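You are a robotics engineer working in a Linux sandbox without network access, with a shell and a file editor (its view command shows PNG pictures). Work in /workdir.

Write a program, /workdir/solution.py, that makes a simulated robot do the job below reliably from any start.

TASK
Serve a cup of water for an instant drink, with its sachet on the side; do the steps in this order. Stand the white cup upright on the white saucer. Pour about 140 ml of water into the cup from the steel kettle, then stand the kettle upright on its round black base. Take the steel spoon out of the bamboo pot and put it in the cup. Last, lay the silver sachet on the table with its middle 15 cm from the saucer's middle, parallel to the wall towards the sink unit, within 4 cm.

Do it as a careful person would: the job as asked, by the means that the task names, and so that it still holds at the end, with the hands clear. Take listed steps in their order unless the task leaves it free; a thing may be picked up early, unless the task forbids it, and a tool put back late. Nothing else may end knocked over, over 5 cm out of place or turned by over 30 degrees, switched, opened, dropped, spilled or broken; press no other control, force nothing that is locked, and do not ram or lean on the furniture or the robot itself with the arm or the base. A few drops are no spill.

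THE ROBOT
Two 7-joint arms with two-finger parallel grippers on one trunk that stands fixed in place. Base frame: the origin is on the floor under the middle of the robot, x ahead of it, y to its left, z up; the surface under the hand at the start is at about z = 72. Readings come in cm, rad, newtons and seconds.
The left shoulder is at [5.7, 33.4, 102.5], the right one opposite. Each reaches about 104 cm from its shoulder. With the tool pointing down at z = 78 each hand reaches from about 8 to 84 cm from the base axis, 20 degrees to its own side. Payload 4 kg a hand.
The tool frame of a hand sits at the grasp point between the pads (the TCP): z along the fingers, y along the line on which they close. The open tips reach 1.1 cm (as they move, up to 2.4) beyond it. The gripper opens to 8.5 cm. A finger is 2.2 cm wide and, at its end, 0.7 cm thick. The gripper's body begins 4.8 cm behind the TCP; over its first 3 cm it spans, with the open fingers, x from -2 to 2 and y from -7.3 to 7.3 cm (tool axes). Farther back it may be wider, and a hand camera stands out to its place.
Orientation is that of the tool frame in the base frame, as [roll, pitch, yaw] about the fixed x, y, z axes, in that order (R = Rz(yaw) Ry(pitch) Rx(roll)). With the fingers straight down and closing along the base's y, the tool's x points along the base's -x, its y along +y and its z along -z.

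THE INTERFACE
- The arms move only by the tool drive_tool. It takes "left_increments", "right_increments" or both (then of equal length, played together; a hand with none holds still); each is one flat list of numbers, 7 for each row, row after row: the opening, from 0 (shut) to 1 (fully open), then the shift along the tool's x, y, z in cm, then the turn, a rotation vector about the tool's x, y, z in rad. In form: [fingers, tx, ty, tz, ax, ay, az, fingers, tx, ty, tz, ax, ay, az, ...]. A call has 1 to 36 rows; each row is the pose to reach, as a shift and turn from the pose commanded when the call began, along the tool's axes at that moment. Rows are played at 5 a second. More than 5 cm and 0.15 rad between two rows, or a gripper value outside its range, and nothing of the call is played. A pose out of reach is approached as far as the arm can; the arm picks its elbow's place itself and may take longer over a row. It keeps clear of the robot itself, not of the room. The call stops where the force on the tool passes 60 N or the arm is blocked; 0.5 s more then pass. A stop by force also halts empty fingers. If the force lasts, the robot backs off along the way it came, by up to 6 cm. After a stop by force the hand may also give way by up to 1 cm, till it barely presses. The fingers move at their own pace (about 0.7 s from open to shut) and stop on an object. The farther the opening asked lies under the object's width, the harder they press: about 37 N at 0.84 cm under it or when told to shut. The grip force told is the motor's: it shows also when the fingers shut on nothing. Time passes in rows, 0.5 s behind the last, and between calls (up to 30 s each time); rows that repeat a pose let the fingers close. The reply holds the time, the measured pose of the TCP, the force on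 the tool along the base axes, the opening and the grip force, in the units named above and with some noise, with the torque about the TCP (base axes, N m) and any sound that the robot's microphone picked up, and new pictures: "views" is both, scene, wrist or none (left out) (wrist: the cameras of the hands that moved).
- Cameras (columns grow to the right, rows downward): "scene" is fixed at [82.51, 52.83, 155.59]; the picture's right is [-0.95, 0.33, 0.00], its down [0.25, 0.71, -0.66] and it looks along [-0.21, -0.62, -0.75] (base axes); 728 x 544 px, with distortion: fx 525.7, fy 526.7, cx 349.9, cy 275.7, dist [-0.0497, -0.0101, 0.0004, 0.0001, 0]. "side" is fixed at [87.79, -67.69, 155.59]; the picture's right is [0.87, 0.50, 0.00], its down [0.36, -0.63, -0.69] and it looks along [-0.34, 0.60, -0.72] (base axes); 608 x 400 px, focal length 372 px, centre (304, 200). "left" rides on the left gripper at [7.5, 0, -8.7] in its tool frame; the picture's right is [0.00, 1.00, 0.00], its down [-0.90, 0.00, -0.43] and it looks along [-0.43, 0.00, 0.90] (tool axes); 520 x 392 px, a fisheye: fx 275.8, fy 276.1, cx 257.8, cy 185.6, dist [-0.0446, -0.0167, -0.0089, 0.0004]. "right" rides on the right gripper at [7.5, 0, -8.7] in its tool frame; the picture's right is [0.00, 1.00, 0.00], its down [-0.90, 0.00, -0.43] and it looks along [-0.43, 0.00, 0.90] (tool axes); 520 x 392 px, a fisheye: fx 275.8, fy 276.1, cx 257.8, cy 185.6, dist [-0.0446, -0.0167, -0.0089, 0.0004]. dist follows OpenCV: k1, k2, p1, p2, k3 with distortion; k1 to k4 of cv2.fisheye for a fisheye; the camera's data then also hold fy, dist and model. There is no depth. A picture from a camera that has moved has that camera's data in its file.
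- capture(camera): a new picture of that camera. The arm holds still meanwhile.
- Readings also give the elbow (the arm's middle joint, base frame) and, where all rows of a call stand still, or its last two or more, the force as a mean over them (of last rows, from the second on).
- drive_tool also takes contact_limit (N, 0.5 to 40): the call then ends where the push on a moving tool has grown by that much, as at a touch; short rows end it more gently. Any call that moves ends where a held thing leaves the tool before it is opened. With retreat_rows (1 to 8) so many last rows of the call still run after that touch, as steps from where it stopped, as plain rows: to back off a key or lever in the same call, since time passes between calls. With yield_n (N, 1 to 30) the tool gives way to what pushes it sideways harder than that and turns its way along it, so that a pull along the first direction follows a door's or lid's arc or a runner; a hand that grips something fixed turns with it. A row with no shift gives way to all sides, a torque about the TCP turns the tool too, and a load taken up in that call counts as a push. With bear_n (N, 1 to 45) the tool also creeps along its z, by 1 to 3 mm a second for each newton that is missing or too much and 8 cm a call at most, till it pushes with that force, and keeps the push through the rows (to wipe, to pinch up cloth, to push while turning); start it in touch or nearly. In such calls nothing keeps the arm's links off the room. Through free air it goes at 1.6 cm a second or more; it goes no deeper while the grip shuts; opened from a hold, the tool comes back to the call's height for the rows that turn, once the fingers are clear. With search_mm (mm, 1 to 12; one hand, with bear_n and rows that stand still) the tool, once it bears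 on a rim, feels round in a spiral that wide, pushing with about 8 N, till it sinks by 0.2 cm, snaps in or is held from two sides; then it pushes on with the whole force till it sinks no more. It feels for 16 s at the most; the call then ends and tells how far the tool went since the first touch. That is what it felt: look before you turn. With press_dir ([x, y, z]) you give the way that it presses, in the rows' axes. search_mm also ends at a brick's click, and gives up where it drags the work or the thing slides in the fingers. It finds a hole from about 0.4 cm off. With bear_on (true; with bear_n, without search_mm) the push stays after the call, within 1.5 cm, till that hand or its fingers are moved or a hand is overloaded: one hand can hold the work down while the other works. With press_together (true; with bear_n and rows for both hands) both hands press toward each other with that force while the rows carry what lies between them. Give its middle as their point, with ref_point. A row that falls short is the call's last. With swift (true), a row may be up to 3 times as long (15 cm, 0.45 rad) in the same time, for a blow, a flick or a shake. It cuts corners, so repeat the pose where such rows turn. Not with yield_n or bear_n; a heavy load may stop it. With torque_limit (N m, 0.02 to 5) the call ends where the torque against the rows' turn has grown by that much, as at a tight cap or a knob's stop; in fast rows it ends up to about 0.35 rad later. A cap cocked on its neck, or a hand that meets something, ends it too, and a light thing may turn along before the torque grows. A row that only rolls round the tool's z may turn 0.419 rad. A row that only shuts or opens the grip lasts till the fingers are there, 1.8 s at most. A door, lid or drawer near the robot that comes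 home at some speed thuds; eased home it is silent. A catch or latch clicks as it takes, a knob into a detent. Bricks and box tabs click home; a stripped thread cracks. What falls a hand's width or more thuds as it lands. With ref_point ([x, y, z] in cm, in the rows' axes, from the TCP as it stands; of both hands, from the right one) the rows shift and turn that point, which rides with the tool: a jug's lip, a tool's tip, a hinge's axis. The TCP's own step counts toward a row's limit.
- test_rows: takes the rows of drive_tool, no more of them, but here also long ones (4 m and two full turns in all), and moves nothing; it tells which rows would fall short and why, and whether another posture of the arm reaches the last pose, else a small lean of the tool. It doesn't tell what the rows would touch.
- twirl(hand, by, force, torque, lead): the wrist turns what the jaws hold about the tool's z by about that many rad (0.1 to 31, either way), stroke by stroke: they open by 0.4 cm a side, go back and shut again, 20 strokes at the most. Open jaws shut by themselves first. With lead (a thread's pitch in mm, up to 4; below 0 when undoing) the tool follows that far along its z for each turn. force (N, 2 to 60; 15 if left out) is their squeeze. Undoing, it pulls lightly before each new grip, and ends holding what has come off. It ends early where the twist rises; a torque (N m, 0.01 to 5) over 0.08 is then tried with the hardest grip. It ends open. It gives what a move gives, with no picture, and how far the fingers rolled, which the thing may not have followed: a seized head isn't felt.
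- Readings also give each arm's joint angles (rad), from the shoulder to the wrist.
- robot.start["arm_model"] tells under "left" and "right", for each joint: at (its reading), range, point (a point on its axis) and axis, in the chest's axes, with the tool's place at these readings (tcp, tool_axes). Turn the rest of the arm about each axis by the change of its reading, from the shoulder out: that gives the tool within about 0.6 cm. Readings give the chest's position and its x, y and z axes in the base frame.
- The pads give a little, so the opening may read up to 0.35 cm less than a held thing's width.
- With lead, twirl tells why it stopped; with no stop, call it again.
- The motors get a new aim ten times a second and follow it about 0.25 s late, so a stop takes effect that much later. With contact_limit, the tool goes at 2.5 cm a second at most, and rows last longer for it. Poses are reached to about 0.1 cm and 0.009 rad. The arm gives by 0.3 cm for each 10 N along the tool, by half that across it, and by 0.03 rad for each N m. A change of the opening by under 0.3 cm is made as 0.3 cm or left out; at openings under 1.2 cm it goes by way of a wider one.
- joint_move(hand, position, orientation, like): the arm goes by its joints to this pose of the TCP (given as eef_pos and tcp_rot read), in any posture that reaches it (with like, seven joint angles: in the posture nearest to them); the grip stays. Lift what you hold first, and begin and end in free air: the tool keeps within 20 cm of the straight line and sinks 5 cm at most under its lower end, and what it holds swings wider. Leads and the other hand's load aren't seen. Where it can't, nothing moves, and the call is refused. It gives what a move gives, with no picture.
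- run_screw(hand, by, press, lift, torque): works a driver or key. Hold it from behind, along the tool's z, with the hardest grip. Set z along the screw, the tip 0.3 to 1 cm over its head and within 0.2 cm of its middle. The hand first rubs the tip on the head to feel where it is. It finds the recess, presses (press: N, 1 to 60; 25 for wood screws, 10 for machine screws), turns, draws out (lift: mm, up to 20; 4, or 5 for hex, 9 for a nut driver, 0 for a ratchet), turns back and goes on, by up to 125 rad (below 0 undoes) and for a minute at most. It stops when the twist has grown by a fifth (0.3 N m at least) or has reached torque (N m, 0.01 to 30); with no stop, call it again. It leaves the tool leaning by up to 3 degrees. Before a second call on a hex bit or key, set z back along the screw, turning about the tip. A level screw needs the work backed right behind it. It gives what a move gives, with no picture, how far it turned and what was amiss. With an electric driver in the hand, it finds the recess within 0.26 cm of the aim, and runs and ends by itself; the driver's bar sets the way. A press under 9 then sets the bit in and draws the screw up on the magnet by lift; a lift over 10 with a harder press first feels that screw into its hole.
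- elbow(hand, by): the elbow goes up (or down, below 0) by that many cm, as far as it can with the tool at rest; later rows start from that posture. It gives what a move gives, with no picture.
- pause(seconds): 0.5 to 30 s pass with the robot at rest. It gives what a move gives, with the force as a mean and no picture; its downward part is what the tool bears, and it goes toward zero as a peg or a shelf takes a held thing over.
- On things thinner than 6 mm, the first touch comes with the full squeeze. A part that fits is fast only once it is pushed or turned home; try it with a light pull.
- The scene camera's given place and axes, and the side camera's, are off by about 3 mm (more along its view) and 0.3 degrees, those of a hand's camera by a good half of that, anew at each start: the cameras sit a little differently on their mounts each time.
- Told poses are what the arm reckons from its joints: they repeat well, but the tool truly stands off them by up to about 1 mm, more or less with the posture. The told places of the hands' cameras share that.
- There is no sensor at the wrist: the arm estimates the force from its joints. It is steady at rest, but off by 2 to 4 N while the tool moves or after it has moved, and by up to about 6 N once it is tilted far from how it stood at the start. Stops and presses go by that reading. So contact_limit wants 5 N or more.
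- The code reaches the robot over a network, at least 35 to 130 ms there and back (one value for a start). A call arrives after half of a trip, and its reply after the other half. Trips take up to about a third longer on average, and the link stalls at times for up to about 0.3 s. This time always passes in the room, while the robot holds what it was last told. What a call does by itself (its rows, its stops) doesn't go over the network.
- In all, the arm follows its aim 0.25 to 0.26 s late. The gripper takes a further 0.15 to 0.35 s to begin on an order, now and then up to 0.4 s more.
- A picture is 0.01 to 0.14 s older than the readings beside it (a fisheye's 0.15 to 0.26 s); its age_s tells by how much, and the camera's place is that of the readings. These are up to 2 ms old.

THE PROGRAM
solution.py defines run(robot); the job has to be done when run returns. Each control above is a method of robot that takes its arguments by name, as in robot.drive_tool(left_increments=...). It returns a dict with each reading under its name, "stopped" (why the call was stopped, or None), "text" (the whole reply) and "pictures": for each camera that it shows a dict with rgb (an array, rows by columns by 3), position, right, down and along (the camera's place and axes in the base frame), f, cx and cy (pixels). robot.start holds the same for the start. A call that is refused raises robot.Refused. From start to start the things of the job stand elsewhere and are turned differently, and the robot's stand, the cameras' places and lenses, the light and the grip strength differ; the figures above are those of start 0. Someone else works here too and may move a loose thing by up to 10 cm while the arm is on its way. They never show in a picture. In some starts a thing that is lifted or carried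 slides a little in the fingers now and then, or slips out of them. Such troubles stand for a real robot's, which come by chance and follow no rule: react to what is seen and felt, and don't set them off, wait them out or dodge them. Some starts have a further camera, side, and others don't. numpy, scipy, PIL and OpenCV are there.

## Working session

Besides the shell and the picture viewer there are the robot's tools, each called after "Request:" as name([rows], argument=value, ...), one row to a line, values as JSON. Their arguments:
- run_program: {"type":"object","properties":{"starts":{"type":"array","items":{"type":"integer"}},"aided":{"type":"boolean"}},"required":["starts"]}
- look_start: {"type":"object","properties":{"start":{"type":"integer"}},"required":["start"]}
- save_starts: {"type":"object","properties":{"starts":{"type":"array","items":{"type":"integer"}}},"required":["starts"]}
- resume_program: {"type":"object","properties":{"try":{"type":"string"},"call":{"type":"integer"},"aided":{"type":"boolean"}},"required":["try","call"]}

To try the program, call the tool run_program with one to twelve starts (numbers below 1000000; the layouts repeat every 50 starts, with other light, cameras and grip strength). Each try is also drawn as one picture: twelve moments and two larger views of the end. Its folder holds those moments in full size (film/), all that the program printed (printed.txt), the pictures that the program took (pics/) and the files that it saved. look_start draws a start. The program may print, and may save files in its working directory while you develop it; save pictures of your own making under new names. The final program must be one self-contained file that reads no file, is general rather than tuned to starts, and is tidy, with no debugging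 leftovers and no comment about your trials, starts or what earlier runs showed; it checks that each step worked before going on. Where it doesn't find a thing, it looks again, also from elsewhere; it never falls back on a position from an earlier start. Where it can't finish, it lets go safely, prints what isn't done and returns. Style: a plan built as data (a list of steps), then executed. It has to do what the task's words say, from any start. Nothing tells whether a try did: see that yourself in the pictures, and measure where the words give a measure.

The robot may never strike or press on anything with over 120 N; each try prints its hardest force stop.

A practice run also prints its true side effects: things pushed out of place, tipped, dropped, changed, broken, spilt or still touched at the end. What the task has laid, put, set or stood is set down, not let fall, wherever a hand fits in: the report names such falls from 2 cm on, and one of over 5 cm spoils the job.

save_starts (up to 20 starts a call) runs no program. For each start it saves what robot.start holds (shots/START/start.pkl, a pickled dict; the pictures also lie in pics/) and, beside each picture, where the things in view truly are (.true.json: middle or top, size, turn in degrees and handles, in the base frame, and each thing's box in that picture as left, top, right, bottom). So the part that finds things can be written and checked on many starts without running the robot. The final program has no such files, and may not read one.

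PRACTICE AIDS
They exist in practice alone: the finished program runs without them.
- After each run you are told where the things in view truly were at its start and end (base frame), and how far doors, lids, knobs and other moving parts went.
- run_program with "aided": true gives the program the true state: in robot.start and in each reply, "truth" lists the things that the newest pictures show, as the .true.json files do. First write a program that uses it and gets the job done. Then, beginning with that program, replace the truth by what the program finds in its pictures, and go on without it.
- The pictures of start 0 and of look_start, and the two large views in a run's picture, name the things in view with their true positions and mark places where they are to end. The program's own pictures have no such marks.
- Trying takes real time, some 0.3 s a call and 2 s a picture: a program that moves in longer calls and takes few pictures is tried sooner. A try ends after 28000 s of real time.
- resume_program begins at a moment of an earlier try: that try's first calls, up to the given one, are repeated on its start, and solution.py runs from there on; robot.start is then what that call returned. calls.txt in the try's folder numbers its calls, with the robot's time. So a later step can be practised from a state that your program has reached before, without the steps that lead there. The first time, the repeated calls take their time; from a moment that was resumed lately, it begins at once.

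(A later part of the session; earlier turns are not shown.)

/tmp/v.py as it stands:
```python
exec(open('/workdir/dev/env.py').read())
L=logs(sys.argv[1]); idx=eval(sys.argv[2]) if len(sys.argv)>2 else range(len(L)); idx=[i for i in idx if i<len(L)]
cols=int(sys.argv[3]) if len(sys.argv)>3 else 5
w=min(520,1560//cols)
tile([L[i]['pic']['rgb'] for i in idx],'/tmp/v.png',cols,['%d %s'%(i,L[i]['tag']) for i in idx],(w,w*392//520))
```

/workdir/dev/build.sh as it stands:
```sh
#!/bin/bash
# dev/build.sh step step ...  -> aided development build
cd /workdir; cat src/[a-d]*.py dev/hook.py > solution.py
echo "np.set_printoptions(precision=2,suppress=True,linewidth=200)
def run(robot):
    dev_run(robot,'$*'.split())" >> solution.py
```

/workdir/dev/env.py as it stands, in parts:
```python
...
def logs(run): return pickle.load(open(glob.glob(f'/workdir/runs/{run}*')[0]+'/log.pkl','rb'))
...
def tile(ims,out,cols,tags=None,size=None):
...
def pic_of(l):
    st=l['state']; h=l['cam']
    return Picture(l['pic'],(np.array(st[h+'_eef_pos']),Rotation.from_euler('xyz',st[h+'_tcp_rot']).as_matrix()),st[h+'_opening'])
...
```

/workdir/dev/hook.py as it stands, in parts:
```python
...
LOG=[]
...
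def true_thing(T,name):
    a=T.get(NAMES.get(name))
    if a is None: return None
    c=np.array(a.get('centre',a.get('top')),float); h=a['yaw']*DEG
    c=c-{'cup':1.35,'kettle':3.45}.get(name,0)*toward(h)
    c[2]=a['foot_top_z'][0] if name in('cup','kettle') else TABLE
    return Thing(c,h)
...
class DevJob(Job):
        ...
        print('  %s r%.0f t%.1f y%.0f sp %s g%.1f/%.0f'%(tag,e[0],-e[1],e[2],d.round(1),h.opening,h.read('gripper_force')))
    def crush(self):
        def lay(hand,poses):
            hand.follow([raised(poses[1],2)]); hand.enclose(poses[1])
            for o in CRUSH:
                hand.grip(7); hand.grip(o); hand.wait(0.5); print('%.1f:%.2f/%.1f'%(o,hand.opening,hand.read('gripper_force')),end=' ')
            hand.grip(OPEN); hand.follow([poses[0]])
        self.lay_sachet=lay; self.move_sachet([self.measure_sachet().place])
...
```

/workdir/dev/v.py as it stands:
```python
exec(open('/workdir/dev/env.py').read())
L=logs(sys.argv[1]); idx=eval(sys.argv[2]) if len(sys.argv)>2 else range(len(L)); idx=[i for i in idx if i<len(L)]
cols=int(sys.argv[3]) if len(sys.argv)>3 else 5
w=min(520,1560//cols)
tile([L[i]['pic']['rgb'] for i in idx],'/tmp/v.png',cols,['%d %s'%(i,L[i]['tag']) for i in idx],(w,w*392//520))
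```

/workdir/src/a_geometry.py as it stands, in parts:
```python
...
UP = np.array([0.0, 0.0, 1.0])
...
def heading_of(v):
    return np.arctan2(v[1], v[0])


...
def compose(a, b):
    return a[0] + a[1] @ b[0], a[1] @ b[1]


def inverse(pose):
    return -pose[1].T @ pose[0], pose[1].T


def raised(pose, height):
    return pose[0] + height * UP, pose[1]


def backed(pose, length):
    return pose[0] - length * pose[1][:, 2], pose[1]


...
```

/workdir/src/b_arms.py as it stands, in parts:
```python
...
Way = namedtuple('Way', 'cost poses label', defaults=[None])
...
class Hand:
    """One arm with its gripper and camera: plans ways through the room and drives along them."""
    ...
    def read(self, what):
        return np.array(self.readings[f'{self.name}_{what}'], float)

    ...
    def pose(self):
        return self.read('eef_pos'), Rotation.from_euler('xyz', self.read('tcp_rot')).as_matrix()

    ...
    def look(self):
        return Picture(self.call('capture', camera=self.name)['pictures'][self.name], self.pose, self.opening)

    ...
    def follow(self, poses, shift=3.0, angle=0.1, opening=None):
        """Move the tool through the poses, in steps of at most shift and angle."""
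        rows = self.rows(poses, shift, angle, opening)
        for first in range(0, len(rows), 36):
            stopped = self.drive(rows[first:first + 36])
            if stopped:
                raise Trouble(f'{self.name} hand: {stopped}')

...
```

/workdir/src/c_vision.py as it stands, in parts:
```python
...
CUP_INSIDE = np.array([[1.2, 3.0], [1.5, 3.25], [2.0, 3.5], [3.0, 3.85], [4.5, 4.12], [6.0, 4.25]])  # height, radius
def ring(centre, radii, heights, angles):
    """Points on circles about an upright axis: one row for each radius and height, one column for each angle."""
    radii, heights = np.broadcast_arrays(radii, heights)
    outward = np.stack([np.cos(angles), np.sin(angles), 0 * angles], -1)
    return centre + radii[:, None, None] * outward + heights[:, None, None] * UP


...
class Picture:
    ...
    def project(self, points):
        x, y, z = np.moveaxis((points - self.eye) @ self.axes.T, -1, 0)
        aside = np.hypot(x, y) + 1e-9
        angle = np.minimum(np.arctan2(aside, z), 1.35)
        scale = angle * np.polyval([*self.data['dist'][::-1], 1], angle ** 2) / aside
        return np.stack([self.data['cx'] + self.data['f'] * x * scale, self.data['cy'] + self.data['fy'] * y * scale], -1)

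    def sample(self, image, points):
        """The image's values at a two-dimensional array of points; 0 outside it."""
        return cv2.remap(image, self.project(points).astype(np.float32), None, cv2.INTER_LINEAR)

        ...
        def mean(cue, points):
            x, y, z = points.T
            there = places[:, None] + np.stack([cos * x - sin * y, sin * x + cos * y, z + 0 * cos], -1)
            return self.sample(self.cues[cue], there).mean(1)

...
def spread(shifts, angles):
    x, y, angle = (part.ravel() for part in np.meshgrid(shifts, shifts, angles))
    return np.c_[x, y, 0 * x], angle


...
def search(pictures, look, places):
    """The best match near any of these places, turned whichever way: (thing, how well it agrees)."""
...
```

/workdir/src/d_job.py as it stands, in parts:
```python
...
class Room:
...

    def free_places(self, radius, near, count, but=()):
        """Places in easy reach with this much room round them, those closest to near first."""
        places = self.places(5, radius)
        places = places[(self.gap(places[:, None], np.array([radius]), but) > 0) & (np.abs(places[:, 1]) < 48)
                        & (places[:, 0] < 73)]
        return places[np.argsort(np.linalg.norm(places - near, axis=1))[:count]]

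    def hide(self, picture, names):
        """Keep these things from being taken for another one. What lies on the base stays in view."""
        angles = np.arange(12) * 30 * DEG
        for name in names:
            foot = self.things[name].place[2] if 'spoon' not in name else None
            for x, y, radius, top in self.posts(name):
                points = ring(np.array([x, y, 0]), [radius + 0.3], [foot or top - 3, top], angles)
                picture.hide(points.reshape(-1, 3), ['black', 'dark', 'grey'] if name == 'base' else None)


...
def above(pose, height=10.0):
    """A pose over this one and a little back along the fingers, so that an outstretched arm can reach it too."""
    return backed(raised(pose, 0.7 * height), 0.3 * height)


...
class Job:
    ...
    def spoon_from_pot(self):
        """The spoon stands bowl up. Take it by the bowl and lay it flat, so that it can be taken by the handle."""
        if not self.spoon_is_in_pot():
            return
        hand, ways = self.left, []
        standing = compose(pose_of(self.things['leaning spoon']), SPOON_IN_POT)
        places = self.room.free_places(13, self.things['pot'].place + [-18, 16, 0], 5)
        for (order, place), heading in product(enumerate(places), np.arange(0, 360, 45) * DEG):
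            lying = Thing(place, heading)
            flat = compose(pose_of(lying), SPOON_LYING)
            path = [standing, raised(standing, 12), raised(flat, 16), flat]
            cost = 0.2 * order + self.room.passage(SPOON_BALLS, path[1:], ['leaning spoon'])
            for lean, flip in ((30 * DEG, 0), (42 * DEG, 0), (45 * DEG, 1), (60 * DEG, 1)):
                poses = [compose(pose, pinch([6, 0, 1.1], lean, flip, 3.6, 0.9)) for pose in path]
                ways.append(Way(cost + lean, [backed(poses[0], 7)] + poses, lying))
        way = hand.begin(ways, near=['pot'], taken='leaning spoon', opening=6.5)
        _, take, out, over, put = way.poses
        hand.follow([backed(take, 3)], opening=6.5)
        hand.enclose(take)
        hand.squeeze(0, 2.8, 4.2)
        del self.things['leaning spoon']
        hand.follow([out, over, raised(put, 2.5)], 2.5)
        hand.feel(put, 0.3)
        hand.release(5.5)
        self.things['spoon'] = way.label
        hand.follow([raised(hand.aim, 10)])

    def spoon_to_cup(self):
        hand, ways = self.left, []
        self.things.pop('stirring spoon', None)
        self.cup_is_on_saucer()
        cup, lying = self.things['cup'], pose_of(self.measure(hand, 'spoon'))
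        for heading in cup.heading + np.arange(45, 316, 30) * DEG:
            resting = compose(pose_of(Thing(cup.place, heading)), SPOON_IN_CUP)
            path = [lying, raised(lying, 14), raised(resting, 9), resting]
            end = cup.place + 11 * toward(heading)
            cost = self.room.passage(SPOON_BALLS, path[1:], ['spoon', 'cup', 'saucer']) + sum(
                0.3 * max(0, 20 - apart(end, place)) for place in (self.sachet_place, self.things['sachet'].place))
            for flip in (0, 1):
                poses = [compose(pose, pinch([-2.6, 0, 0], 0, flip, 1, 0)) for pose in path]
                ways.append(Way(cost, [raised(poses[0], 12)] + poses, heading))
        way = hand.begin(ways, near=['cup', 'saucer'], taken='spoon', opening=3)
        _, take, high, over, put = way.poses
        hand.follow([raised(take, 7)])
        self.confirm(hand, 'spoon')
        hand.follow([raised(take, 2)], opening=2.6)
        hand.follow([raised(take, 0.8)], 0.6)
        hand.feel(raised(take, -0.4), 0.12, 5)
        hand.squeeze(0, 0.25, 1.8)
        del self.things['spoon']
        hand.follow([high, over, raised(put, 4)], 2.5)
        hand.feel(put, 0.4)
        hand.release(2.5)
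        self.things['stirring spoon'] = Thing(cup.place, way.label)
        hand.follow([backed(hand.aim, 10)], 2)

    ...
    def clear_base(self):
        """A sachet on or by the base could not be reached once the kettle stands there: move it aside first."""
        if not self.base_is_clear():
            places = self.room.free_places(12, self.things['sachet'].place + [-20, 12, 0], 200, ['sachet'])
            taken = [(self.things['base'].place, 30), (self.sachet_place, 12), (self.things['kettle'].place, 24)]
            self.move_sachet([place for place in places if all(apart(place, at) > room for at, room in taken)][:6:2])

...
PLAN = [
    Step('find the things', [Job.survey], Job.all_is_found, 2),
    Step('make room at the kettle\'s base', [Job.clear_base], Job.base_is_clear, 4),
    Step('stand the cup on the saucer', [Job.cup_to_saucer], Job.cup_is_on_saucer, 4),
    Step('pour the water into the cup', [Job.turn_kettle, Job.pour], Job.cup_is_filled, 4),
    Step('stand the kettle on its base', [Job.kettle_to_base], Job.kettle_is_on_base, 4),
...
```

```bash
cd /workdir && python3 - <<'E'
s=open('src/d_job.py').read()
old=s[s.index("    def free_places("):s.index("    def hide(self, picture, names)")]
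s=s.replace(old,'''    def free_places(self, radius, near, but=()):
        """Places in easy reach with about this much room round them, the roomy ones close to near first."""
        places = self.places(5, radius - 2)
        gap = self.gap(places[:, None], np.array([radius]), but)
        cost = np.linalg.norm(places - near, axis=1) + 8 * np.maximum(0, -gap)
        return [places[i] for i in np.argsort(cost) if gap[i] > -4 and places[i, 0] < 73 and abs(places[i, 1]) < 50]

''')
s=s.replace("self.room.free_places(13, self.things['pot'].place + [-18, 16, 0], 5)","self.room.free_places(13, self.things['pot'].place + [-18, 18, 0])[:5]")
s=s.replace("self.things['sachet'].place + [-20, 12, 0], 200, ['sachet'])","self.things['sachet'].place + [-20, 12, 0], ['sachet'])")
s=s.replace("ways.append(Way(cost, [raised(poses[0], 12)] + poses, heading))","ways.append(Way(cost, [raised(poses[0], 12)] + poses + [above(poses[-1])], heading))")
s=s.replace("        _, take, high, over, put = way.poses\n        hand.follow([raised(take, 7)])","        _, take, high, over, put, clear = way.poses\n        hand.follow([raised(take, 7)])")
s=s.replace("hand.follow([backed(hand.aim, 10)], 2)","hand.follow([backed(hand.aim, 2), clear], 2)")
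open('src/d_job.py','w').write(s)
E
export OMP_NUM_THREADS=1; (python3 dev/mock.py '[8,12,17]' $(cat dev/steps) 2>&1 > /tmp/a.txt &  python3 dev/mock.py '[31,49,48]' $(cat dev/steps) > /tmp/b.txt 2>&1; wait); cat /tmp/a.txt /tmp/b.txt | cut -c1-150; dev/build.sh 0 1 2 3 4 5 6 withdraw dump
```

```text
8: 170 200 351 dragl layl11 sim 345 (jm 51) cpu 11 kettle 150
12: layl36 210 90 layr22 sim 360 (jm 62) cpu 13 kettle 120
17: layr36 -80 200 354 layl11 sim 358 (jm 91) cpu 11 kettle 150
bad []
31: 69 200 393 layl50 sim 309 (jm 61) cpu 8 kettle 140
49: -109 200 353 layl36 sim 325 (jm 64) cpu 8 kettle 160
48: layr50 -63 210 88 layl11 sim 327 (jm 52) cpu 11 kettle 160
bad []
```

Request:
run_program(starts=[19,48], aided=true)

```text
start 19: the program ran to its end; ended at 513 s after 312 calls; force stops 0; side effects: cup tipped; spilled 170 ml or g; cup is still touched; spoon is still touched; something was spilt; picture: runs/026_start19/film.png
truly, at the start (base frame, cm): cup middle [63.2, 36.0, 75.0], turned -9.0 degrees; saucer middle [57.6, 16.9, 72.9], turned -90.0 degrees; electric kettle middle [57.7, -35.1, 82.9], turned -169.0 degrees; kettle base top [91.1, -29.9, 73.6], turned -138.0 degrees; spoon middle [73.7, 16.1, 79.9], turned 142.0 degrees; drink sachet middle [96.4, -10.6, 72.5], turned -142.0 degrees; pale worktable top top [72.7, -14.0, 72.0], turned -90.0 degrees; kettle switch middle [50.7, -36.5, 93.7], turned to 0.0 degrees (shut 0.0, open 14.0); kettle lid middle [61.1, -34.4, 92.6], turned to -0.0 degrees (shut 0.0, open 78.0)
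truly, at the end (base frame, cm): cup middle [55.3, 15.3, 103.1], turned -113.0 degrees; saucer middle [57.6, 16.9, 72.9], turned -90.0 degrees; electric kettle middle [88.3, -28.2, 84.5], turned 150.0 degrees; kettle base top [91.1, -29.9, 73.6], turned -138.0 degrees; spoon middle [52.9, 18.4, 97.1], turned -35.0 degrees; drink sachet middle [57.7, 1.8, 72.5], turned -52.0 degrees; pale worktable top top [72.7, -14.0, 72.0], turned -90.0 degrees; tear strip middle [60.9, 4.3, 72.5], turned -52.0 degrees; bamboo pot middle [75.0, 15.0, 77.0], turned -90.0 degrees
truly, parts that move: kettle switch turns from 0 (shut) to 14 (open) degrees: 0 at the start, 0 to 0 on the way, 0 at the end; kettle lid turns from 0 (shut) to 78 (open) degrees: -0 at the start, -0 to -0 on the way, -0 at the end; kitchen scale tare button slides from 0 (shut) to 2 (open) mm: -0 at the start, -0 to -0 on the way, -0 at the end
  rim#12 True [-4.28 -0.02  0.  ]
Trouble while trying to stand the cup on the saucer: the left fingers closed to 0.0 cm.
  rim#14 False [-4.58 -0.12  0.  ]
  see#16 cup off 5.2 sc 0.96 err 0.6 1
  pinch r1 t-0.5 y1 sp [-0.   0.3 -0.3] g2.6/41
  water 146 83 93 103 118 128 144 146
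Trouble while trying to put the spoon in the cup: left hand: stopped in row 33 (left hand): the held thing left the tool; the commanded pose is now the measured one.
  see#60 stirring spoon off inf sc 0.25 err -1.0 0
  see#61 stirring spoon off inf sc 0.25 err -1.0 0
  see#63 leaning spoon off inf sc 0.07 err 27.8 84
  see#64 leaning spoon off inf sc 0.24 err 22.6 77
  see#71 spoon off 0.7 sc 0.87 err 0.7 1

start 48: the program ran to its end; ended at 518 s after 319 calls; force stops 0; side effects: cup tipped; spoon on the floor; spilled 162 ml or g; saucer was pushed out of place; cup is still touched; something was spilt; picture: runs/026_start48/film.png
truly, at the start (base frame, cm): cup middle [47.7, 27.0, 75.0], turned 13.0 degrees; saucer middle [51.3, 8.9, 72.9], turned -90.0 degrees; electric kettle middle [50.7, -39.9, 82.9], turned -127.0 degrees; kettle base top [80.2, -23.9, 73.6], turned -154.0 degrees; spoon middle [73.7, 21.1, 79.9], turned 142.0 degrees; drink sachet middle [88.7, -6.8, 72.5], turned 151.0 degrees; pale worktable top top [72.7, -9.0, 72.0], turned -90.0 degrees; kettle lid middle [52.9, -37.1, 92.6], turned to -0.0 degrees (shut 0.0, open 78.0); kettle switch middle [46.5, -45.6, 93.7], turned to 0.0 degrees (shut 0.0, open 14.0); bamboo pot middle [75.0, 20.0, 77.0], turned -90.0 degrees; kettle base middle [80.2, -23.9, 73.2], turned -154.0 degrees
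truly, at the end (base frame, cm): cup middle [49.3, 6.3, 103.0], turned -83.0 degrees; saucer middle [44.3, 13.2, 73.5], turned 22.0 degrees; electric kettle middle [76.9, -22.8, 84.5], turned 159.0 degrees; kettle base top [80.2, -23.9, 73.6], turned -154.0 degrees; spoon middle [23.8, 3.5, 5.1], turned -45.0 degrees; drink sachet middle [51.8, -6.1, 72.5], turned 152.0 degrees; pale worktable top top [72.7, -9.0, 72.0], turned -90.0 degrees; tear strip middle [49.9, -9.7, 72.5], turned 152.0 degrees; kettle switch middle [70.3, -20.2, 95.4], turned to 0.0 degrees (shut 0.0, open 14.0); bamboo pot middle [75.0, 20.0, 77.0], turned -90.0 degrees; kettle lid middle [80.2, -24.1, 94.2], turned to -0.0 degrees (shut 0.0, open 78.0)
truly, parts that move: kettle lid turns from 0 (shut) to 78 (open) degrees: -0 at the start, -0 to -0 on the way, -0 at the end; kettle switch turns from 0 (shut) to 14 (open) degrees: 0 at the start, 0 to 0 on the way, 0 at the end; kitchen scale tare button slides from 0 (shut) to 2 (open) mm: -0 at the start, -0 to -0 on the way, -0 at the end
  see#14 saucer off 0.0 sc 0.62 err 0.3 0
  pinch r-0 t-0.1 y-0 sp [-0.  -0.  -0.4] g2.6/20
  water 139 74 81 98 113 120 131 139
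  rim#55 True [0.15 0.37 0.  ]
Trouble while trying to put the spoon in the cup: left hand: stopped in row 9 (left hand): the held thing left the tool; the commanded pose is now the measured one.
  see#58 stirring spoon off inf sc 0.23 err -1.0 0
  see#59 stirring spoon off inf sc 0.19 err -1.0 0
  see#61 leaning spoon off inf sc 0.14 err 21.8 62
  see#62 leaning spoon off inf sc 0.11 err 19.9 61
  see#70 spoon off 0.9 sc 0.81 err 1.4 0
```

```bash
cd /workdir && for r in 19 48; do grep -B5 -A1 'left the tool' runs/026_start$r/trace.txt | grep ' l ' | cut -c1-150; echo; done; python3 dev/v.py 026_start19 '[10,11,12,13,14,15,16,17,18,19,20,21,22,23,24,25,26,56,57,58,59,60,62,71]' 6
```

```text
345.5 5 l joint p[64.87, 23.57, 86.7] F[3.1, 1.0, 1.7] M[0.13, -0.17, -0.58] g8.52/0 
346.3 5 l drive p[64.92, 23.61, 86.69] F[3.0, 1.3, 1.7] M[0.06, -0.13, -0.56] g8.52/0 
347.8 5 l drive p[67.91, 21.07, 85.65] F[1.3, 0.8, 1.1] M[0.03, -0.12, -0.3] g6.53/0 
349.6 5 l drive p[70.25, 19.26, 84.98] F[2.9, 0.6, 1.3] M[0.01, -0.13, -0.4] g6.53/0 
351.5 5 l drive p[70.24, 19.28, 84.98] F[2.9, 0.5, 1.6] M[0.04, -0.12, -0.38] g3.83/41 
358.6 5 l drive p[53.25, 42.08, 90.85] F[1.6, 2.2, -0.8] M[-0.28, -0.1, -0.3] g0.00/34  | heard: thud | stopped in row 33 (left hand): the held thing 
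359.8 5 l drive p[53.24, 42.08, 90.83] F[1.6, 2.3, -0.9] M[-0.29, -0.11, -0.31] g2.00/0 

348.8 5 l captu p[57.66, 38.49, 81.37] F[0.7, -2.4, 2.5] M[0.39, 0.08, 0.09] g8.53/0 taken
350.8 5 l drive p[57.56, 38.42, 76.37] F[-1.2, -0.3, 1.9] M[0.02, -0.2, 0.03] g2.65/0 
351.9 5 l drive p[57.56, 38.45, 75.15] F[-0.4, 0.7, 1.0] M[-0.05, -0.05, 0.21] g2.65/0 
354.4 5 l drive p[57.63, 38.45, 74.37] F[0.2, 0.5, 1.3] M[-0.05, -0.02, 0.06] g2.65/0  | stopped in row 10 (left hand): the force on the tool changed 
355.7 5 l drive p[57.65, 38.46, 74.42] F[0.5, -0.1, 2.9] M[0.06, -0.03, 0.03] g1.09/21 
357.8 5 l drive p[57.06, 36.37, 88.63] F[-0.9, 0.7, 0.9] M[-0.07, -0.15, 0.11] g0.00/17  | stopped in row 9 (left hand): the held thing left the tool;
359.0 5 l drive p[57.03, 36.36, 88.66] F[-0.5, 1.3, 1.8] M[-0.18, -0.09, -0.07] g2.01/0 
```

View /tmp/v.png

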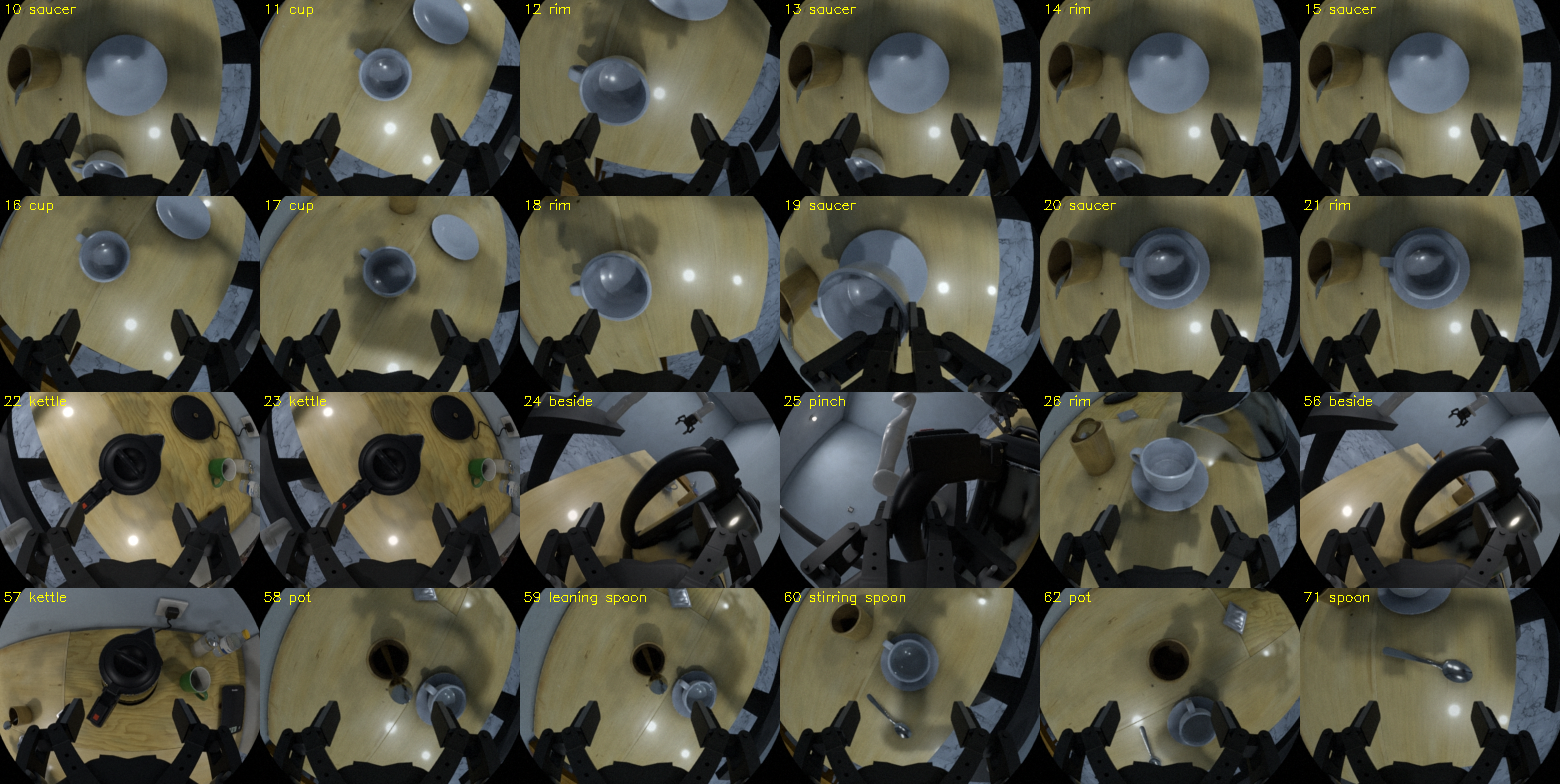

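```bash
cd /workdir
python3 - <<'E'
s=open('dev/hook.py').read()
s=s.replace("    def crush(self):","""    def juggle(self):
        h=self.left; f=Hand.follow
        def follow(poses,*a,**k):
            if h.taken_at and len(poses)==3:
                for i in range(4):
                    try: f(h,poses[:2],*a,**k); f(h,poses[:1],*a,**k)
                    except Trouble: print('  lost in round',i,'at',h.pose[0]); raise
                h.look(); t=LOG[-1]['truth'].get('spoon'); print('  held 4 rounds g%.2f/%.0f'%(h.opening,h.read('gripper_force')),t and compose(inverse(h.pose),(np.array(t['centre']),np.eye(3)))[0].round(1))
            f(h,poses,*a,**k)
        h.follow=follow
    def crush(self):""")
open('dev/hook.py','w').write(s)
E
dev/build.sh 0 2 juggle 5 crush
```

```text
(no output)
```

Request:
run_program(starts=[0,19,48], aided=true)

```text
start 0: the program ran to its end; ended at 299 s after 159 calls; force stops 0; side effects: none; picture: runs/027_start0/film.png
truly, at the start (base frame, cm): cup middle [64.8, 25.8, 75.0], turned 114.0 degrees; saucer middle [48.3, 7.2, 72.9], turned -90.0 degrees; electric kettle middle [49.8, -36.2, 82.9], turned -114.0 degrees; kettle base top [95.8, -25.8, 73.6], turned 162.0 degrees; spoon middle [78.7, 21.1, 79.9], turned 142.0 degrees; drink sachet middle [80.5, 3.9, 72.5], turned -63.0 degrees; pale worktable top top [77.7, -9.0, 72.0], turned -90.0 degrees; kettle lid middle [51.2, -33.0, 92.6], turned to -0.0 degrees (shut 0.0, open 78.0); kettle switch middle [46.8, -42.7, 93.7], turned to 0.0 degrees (shut 0.0, open 14.0)
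truly, at the end (base frame, cm): cup middle [48.0, 8.2, 75.5], turned 111.0 degrees; saucer middle [48.3, 7.2, 72.9], turned -90.0 degrees; electric kettle middle [49.8, -36.2, 82.9], turned -114.0 degrees; kettle base top [95.8, -25.8, 73.6], turned 162.0 degrees; spoon middle [51.8, 9.6, 78.1], turned -141.0 degrees; drink sachet middle [81.0, 4.4, 72.5], turned -63.0 degrees; pale worktable top top [77.7, -9.0, 72.0], turned -90.0 degrees; tear strip middle [84.6, 6.3, 72.5], turned -63.0 degrees; bamboo pot middle [80.0, 20.0, 77.0], turned -90.0 degrees; kettle base middle [95.8, -25.8, 73.2], turned 162.0 degrees
truly, parts that move: kettle lid turns from 0 (shut) to 78 (open) degrees: -0 at the start, -0 to -0 on the way, -0 at the end; kettle switch turns from 0 (shut) to 14 (open) degrees: 0 at the start, 0 to 0 on the way, 0 at the end
  held 4 rounds g3.81/37 [ 3.9 -0.   5.7]
  held 4 rounds g1.15/37 [-2.7 -0.1  1.7]
6.4:6.44/0.5 6.3:6.44/0.5 6.2:6.29/1.6 6.1:6.03/3.5 6.0:6.10/2.5 5.9:5.99/3.6 5.7:5.85/5.4 5.4:5.70/7.3 5.0:5.44/13.6 4.0:5.11/36.9 0.0:5.14/35.3

start 19: the program ran to its end; ended at 416 s after 197 calls; force stops 0; side effects: none; picture: runs/027_start19/film.png
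truly, at the start (base frame, cm): cup middle [63.2, 36.0, 75.0], turned -9.0 degrees; saucer middle [57.6, 16.9, 72.9], turned -90.0 degrees; electric kettle middle [57.7, -35.1, 82.9], turned -169.0 degrees; kettle base top [91.1, -29.9, 73.6], turned -138.0 degrees; spoon middle [73.7, 16.1, 79.9], turned 142.0 degrees; drink sachet middle [96.4, -10.6, 72.5], turned -142.0 degrees; pale worktable top top [72.7, -14.0, 72.0], turned -90.0 degrees; kettle switch middle [50.7, -36.5, 93.7], turned to 0.0 degrees (shut 0.0, open 14.0); kettle lid middle [61.1, -34.4, 92.6], turned to -0.0 degrees (shut 0.0, open 78.0)
truly, at the end (base frame, cm): cup middle [58.6, 15.8, 75.5], turned -13.0 degrees; saucer middle [57.5, 16.6, 72.9], turned -91.0 degrees; electric kettle middle [57.7, -35.1, 82.9], turned -169.0 degrees; kettle base top [91.1, -29.9, 73.6], turned -138.0 degrees; spoon middle [57.1, 19.8, 79.0], turned -84.0 degrees; drink sachet middle [87.6, -5.7, 72.5], turned -142.0 degrees; pale worktable top top [72.7, -14.0, 72.0], turned -90.0 degrees; tear strip middle [90.2, -8.9, 72.5], turned -142.0 degrees; bamboo pot middle [75.0, 14.9, 77.0], turned -90.0 degrees; kettle base middle [91.1, -29.9, 73.2], turned -138.0 degrees; kettle lid middle [61.1, -34.4, 92.6], turned to -0.0 degrees (shut 0.0, open 78.0); kettle base cord middle [104.6, -40.7, 74.2]; kettle plug middle [109.2, -42.0, 86.0], turned -90.0 degrees
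truly, parts that move: kettle switch turns from 0 (shut) to 14 (open) degrees: 0 at the start, 0 to 0 on the way, 0 at the end; kettle lid turns from 0 (shut) to 78 (open) degrees: -0 at the start, -0 to -0 on the way, -0 at the end
  rim#9 True [0.54 0.14 0.  ]
  rim#12 True [0.34 0.26 0.  ]
  lost in round 0 at [70.17 19.24 95.08]
Trouble while trying to put the spoon in the cup: left hand: stopped in row 5 (left hand): the held thing left the tool; the commanded pose is now the measured one.
  see#15 stirring spoon off inf sc 0.25 err -1.0 0
  see#16 stirring spoon off inf sc 0.25 err -1.0 0
  held 4 rounds g3.64/36 [ 4.2 -0.2  5.5]
Trouble while trying to put the spoon in the cup: left hand: stopped in row 10 (left hand): the held thing left the tool; the commanded pose is now the measured one.
  held 4 rounds g0.00/32 [21.7 -9.1  7.4]
  see#21 stirring spoon off inf sc 0.25 err -1.0 0
  see#22 stirring spoon off inf sc 0.25 err -1.0 0
  see#24 leaning spoon off inf sc 0.25 err 12.4 33
  see#25 leaning spoon off inf sc 0.20 err 15.5 85
  held 4 rounds g1.16/42 [ 2.8 -0.1  2.2]
  see#35 stirring spoon off 1.7 sc 0.98 err -1.0 0

start 48: the program ran to its end; ended at 471 s after 265 calls; force stops 0; side effects: none; picture: runs/027_start48/film.png
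truly, at the start (base frame, cm): cup middle [47.7, 27.0, 75.0], turned 13.0 degrees; saucer middle [51.3, 8.9, 72.9], turned -90.0 degrees; electric kettle middle [50.7, -39.9, 82.9], turned -127.0 degrees; kettle base top [80.2, -23.9, 73.6], turned -154.0 degrees; spoon middle [73.7, 21.1, 79.9], turned 142.0 degrees; drink sachet middle [88.7, -6.8, 72.5], turned 151.0 degrees; pale worktable top top [72.7, -9.0, 72.0], turned -90.0 degrees; kettle lid middle [52.9, -37.1, 92.6], turned to -0.0 degrees (shut 0.0, open 78.0); kettle switch middle [46.5, -45.6, 93.7], turned to 0.0 degrees (shut 0.0, open 14.0); bamboo pot middle [75.0, 20.0, 77.0], turned -90.0 degrees; kettle base middle [80.2, -23.9, 73.2], turned -154.0 degrees
truly, at the end (base frame, cm): cup middle [52.6, 9.1, 75.5], turned 14.0 degrees; saucer middle [51.3, 8.9, 72.9], turned -90.0 degrees; electric kettle middle [50.7, -39.9, 82.9], turned -127.0 degrees; kettle base top [80.2, -23.9, 73.6], turned -154.0 degrees; spoon middle [51.5, 13.0, 78.1], turned -91.0 degrees; drink sachet middle [89.3, -5.3, 72.5], turned 151.0 degrees; pale worktable top top [72.7, -9.0, 72.0], turned -90.0 degrees; tear strip middle [87.4, -8.9, 72.5], turned 151.0 degrees; kettle base middle [80.2, -23.9, 73.2], turned -154.0 degrees; kettle base cord middle [95.2, -36.7, 75.1]; bamboo pot middle [75.0, 20.0, 77.0], turned -90.0 degrees; kettle plug middle [109.2, -37.0, 86.0], turned -90.0 degrees; mug middle [88.0, -47.0, 76.7], turned -150.0 degrees; sugar pourer middle [102.0, -51.0, 78.7], turned -70.0 degrees; kettle lid middle [52.9, -37.1, 92.6], turned to -0.0 degrees (shut 0.0, open 78.0)
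truly, parts that move: kettle lid turns from 0 (shut) to 78 (open) degrees: -0 at the start, -0 to -0 on the way, -0 at the end; kettle switch turns from 0 (shut) to 14 (open) degrees: 0 at the start, 0 to 0 on the way, 0 at the end
  see#11 saucer off 0.0 sc 0.63 err 0.3 0
  lost in round 0 at [70.18 24.03 94.71]
Trouble while trying to put the spoon in the cup: left hand: stopped in row 5 (left hand): the held thing left the tool; the commanded pose is now the measured one.
  see#15 stirring spoon off inf sc 0.12 err -1.0 0
  see#16 stirring spoon off inf sc 0.26 err -1.0 0
  lost in round 3 at [57.45 43.12 90.47]
Trouble while trying to put the spoon in the cup: left hand: stopped in row 30 (left hand): the held thing left the tool; the commanded pose is now the measured one.
  see#19 stirring spoon off inf sc 0.11 err -1.0 0
  see#20 stirring spoon off inf sc 0.23 err -1.0 0
  see#22 leaning spoon off inf sc 0.11 err 20.6 21
  see#23 leaning spoon off inf sc 0.25 err 16.4 4
  see#31 spoon off 1.0 sc 0.94 err 1.4 0
  lost in round 1 at [69.74 36.34 88.46]
Trouble while trying to put the spoon in the cup: left hand: stopped in row 2 (left hand): the held thing left the tool; the commanded pose is now the measured one.
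  see#32 stirring spoon off inf sc 0.11 err -1.0 0
  see#33 stirring spoon off inf sc 0.26 err -1.0 0
  see#35 leaning spoon off inf sc 0.19 err 11.7 86
  see#36 leaning spoon off inf sc 0.09 err 15.6 50
  held 4 rounds g1.12/21 [2.4 0.  2.6]
6.4:6.49/1.2 6.3:6.29/1.2 6.2:6.19/1.5 6.1:6.19/2.1 6.0:6.15/2.3 5.9:6.94/0.1 5.7:5.92/4.7 5.4:5.71/8.7 5.0:5.44/16.7 4.0:5.37/21.3 0.0:5.41/19.3
```

```bash
cd /workdir; grep -B3 -A3 'g6.94' runs/027_start48/trace.txt | cut -c1-150 | tail -8; cat > dev/wview.py <<'E'
exec(open('/workdir/dev/env.py').read())
def fills(run):
    L=logs(run); a=[i for i,l in enumerate(L) if l['tag']=='pinch'][0]; F=[L[a+1]]
    for l in L[a+2:]:
        if l['tag']!='fill': break
        F.append(l)
    return F
def crop(l,c,r=60):
    p=pic_of(l); u,v=p.project(c+4*UP).astype(int); return np.pad(l['pic']['rgb'],((r,r),(r,r),(0,0)))[v:v+2*r,u:u+2*r]
if __name__=='__main__':
    ims=[];tags=[]
    for run in sys.argv[1:]:
        F=fills(run); c=F[0]['things']['cup'][0]; e=pic_of(F[0]); W=[_water_in(pic_of(l),e,c) for l in F]; print(run,np.round(W).astype(int))
        n=len(F)
        for i in [0,n-17,n-14,n-11,n-8,n-5,n-2,n-1]: i=max(i,0); ims.append(crop(F[i],c)); tags.append('%d: %.0f'%(i,W[i]))
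    tile(ims,'/tmp/v.png',8,tags,(195,195))
E
export OMP_NUM_THREADS=1; python3 dev/wview.py 026_start19 026_start48
```

```text
444.5 crush r pause p[87.72, -8.29, 74.17] F[0.3, -3.3, 1.2] M[0.53, -0.22, 0.54] g6.15/2 
445.8 crush r drive p[87.7, -8.28, 74.15] F[0.3, -3.1, 0.3] M[0.53, -0.23, 0.54] g7.04/0 
448.1 crush r drive p[87.64, -8.25, 74.13] F[0.8, -2.4, 0.4] M[0.45, -0.02, 0.54] g6.12/8  | stopped in row 1 (right hand): the held thing left the to
449.2 crush r pause p[87.63, -8.28, 74.15] F[0.7, -2.8, 0.2] M[0.47, -0.08, 0.55] g6.94/0 
450.4 crush r drive p[87.61, -8.28, 74.12] F[0.8, -2.7, 0.2] M[0.46, -0.08, 0.55] g7.00/0 
452.2 crush r drive p[87.61, -8.3, 74.17] F[0.5, -2.9, 0.3] M[0.51, -0.12, 0.55] g5.92/5 
453.3 crush r pause p[87.61, -8.3, 74.17] F[0.6, -2.9, 0.4] M[0.48, -0.1, 0.55] g5.92/5 
026_start19 [  0   0   0   0   0   0   0   0   0   0   0   0   0   0   0  19  21  31  45  53  65  83  93 103 118 128 144 146]
026_start48 [  0   0   0   0   0   0   0   0   0   0   0   0   0   0  19  33  37  43  53  69  74  81  98 113 120 131 139]
```

View /tmp/v.png

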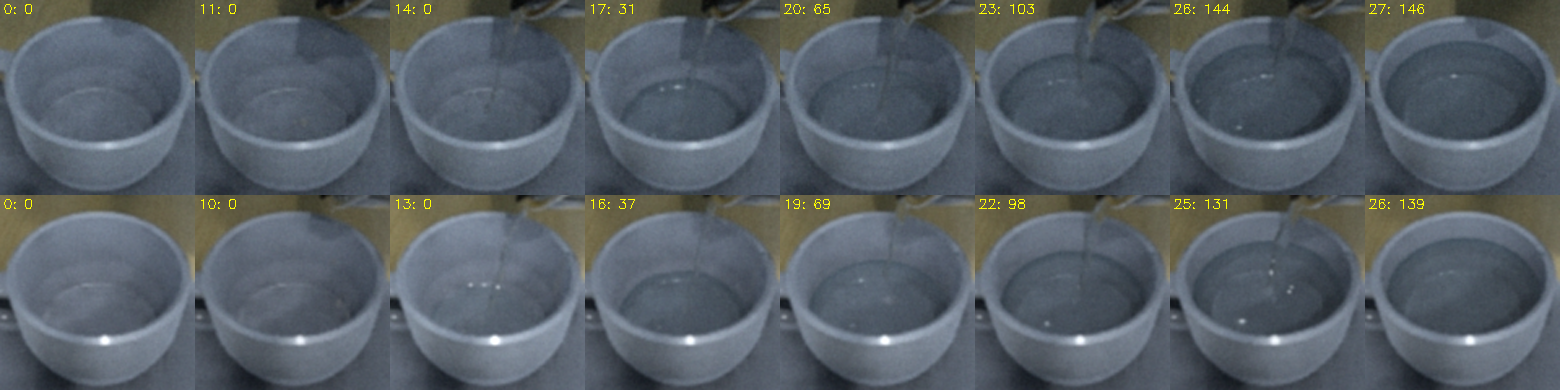

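```bash
cd /workdir && cat > /tmp/t.py <<'E'
exec(open('/workdir/dev/wview.py').read().split("if __name__")[0])
heights=np.arange(0.7,5.9,0.05); radii=np.interp(heights,*CUP_INSIDE.T); edge=np.r_[-np.ones(6),0,np.ones(6)][:,None]/6
def E(p,c,w):
    wall=ring(c,radii,heights,heading_of(c-p.eye)+np.linspace(-1.1,1.1,60))
    sh=(np.log(p.sample(p.rgb,wall)+5)@w).reshape(len(heights),-1,5).mean(2)
    return cv2.filter2D(sh,-1,edge,borderType=cv2.BORDER_REPLICATE)
sets=[]
for run in ('026_start19','026_start48'):
    F=fills(run); sets.append((run,[pic_of(l) for l in F],F[0]['things']['cup'][0]))
for d in sorted(glob.glob('runs/02[01]*')+glob.glob('runs/019*')):
    L=[l for l in logs(d[5:]) if l['cam']=='left' and 'cup' in l['truth'] and l['pic']['position'][2]<100]
    if len(L)<8: continue
    P=[pic_of(l) for l in L]; c=true_thing(L[3]['truth'],'cup').place; c[2]=72.5
    P=[p for p in P if np.linalg.norm(p.eye-P[3].eye)<0.3]
    r,sc=search([P[1]],'rim',c+spread(np.arange(-2,2.1,.25),[0])[0]); sets.append((d[5:],P,r.place)); print(d,len(P),(r.place-c).round(2),round(sc,2))
ims=[]
for run,P,c in sets:
    p=P[-2]; S=np.median(E(p,c,[2.3,-.65,-.65]),1)[:90]; i=np.argmax(S); print(run,heights[i].round(2),[np.median(E(p,c,w)[i]).round(3) for w in np.eye(3)])
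    row=[]
    for w,k,lo,hi in (([2.3,-.65,-.65],1,-.03,.2),([1,-.5,-.5],4,-.05,.05)):
        M=np.array([np.clip(E(p,c,w),lo,hi).mean(1) for p in P]).T[::-1]; row.append(cv2.resize(M*k*1200+30,(190,208),interpolation=cv2.INTER_NEAREST))
    ims+=row
tile(ims,'/tmp/v.png',8,[s[0] for s in sets for _ in (0,1)])
E
export OMP_NUM_THREADS=1; python3 /tmp/t.py
```

```text
runs/019_start19 19 [ 0.53 -0.13  0.  ] 0.6
runs/019_start48 19 [0.15 0.07 0.  ] 0.27
runs/020_start48 28 [0.18 0.13 0.  ] 0.28
runs/021_start19 26 [ 0.5  -0.18  0.  ] 0.6
026_start19 4.5 [np.float64(0.189), np.float64(0.137), np.float64(0.138)]
026_start48 4.3 [np.float64(0.24), np.float64(0.19), np.float64(0.178)]
019_start19 4.55 [np.float64(0.148), np.float64(0.121), np.float64(0.119)]
019_start48 4.4 [np.float64(0.209), np.float64(0.165), np.float64(0.158)]
020_start48 4.2 [np.float64(0.252), np.float64(0.198), np.float64(0.192)]
021_start19 4.1 [np.float64(0.284), np.float64(0.218), np.float64(0.209)]
```

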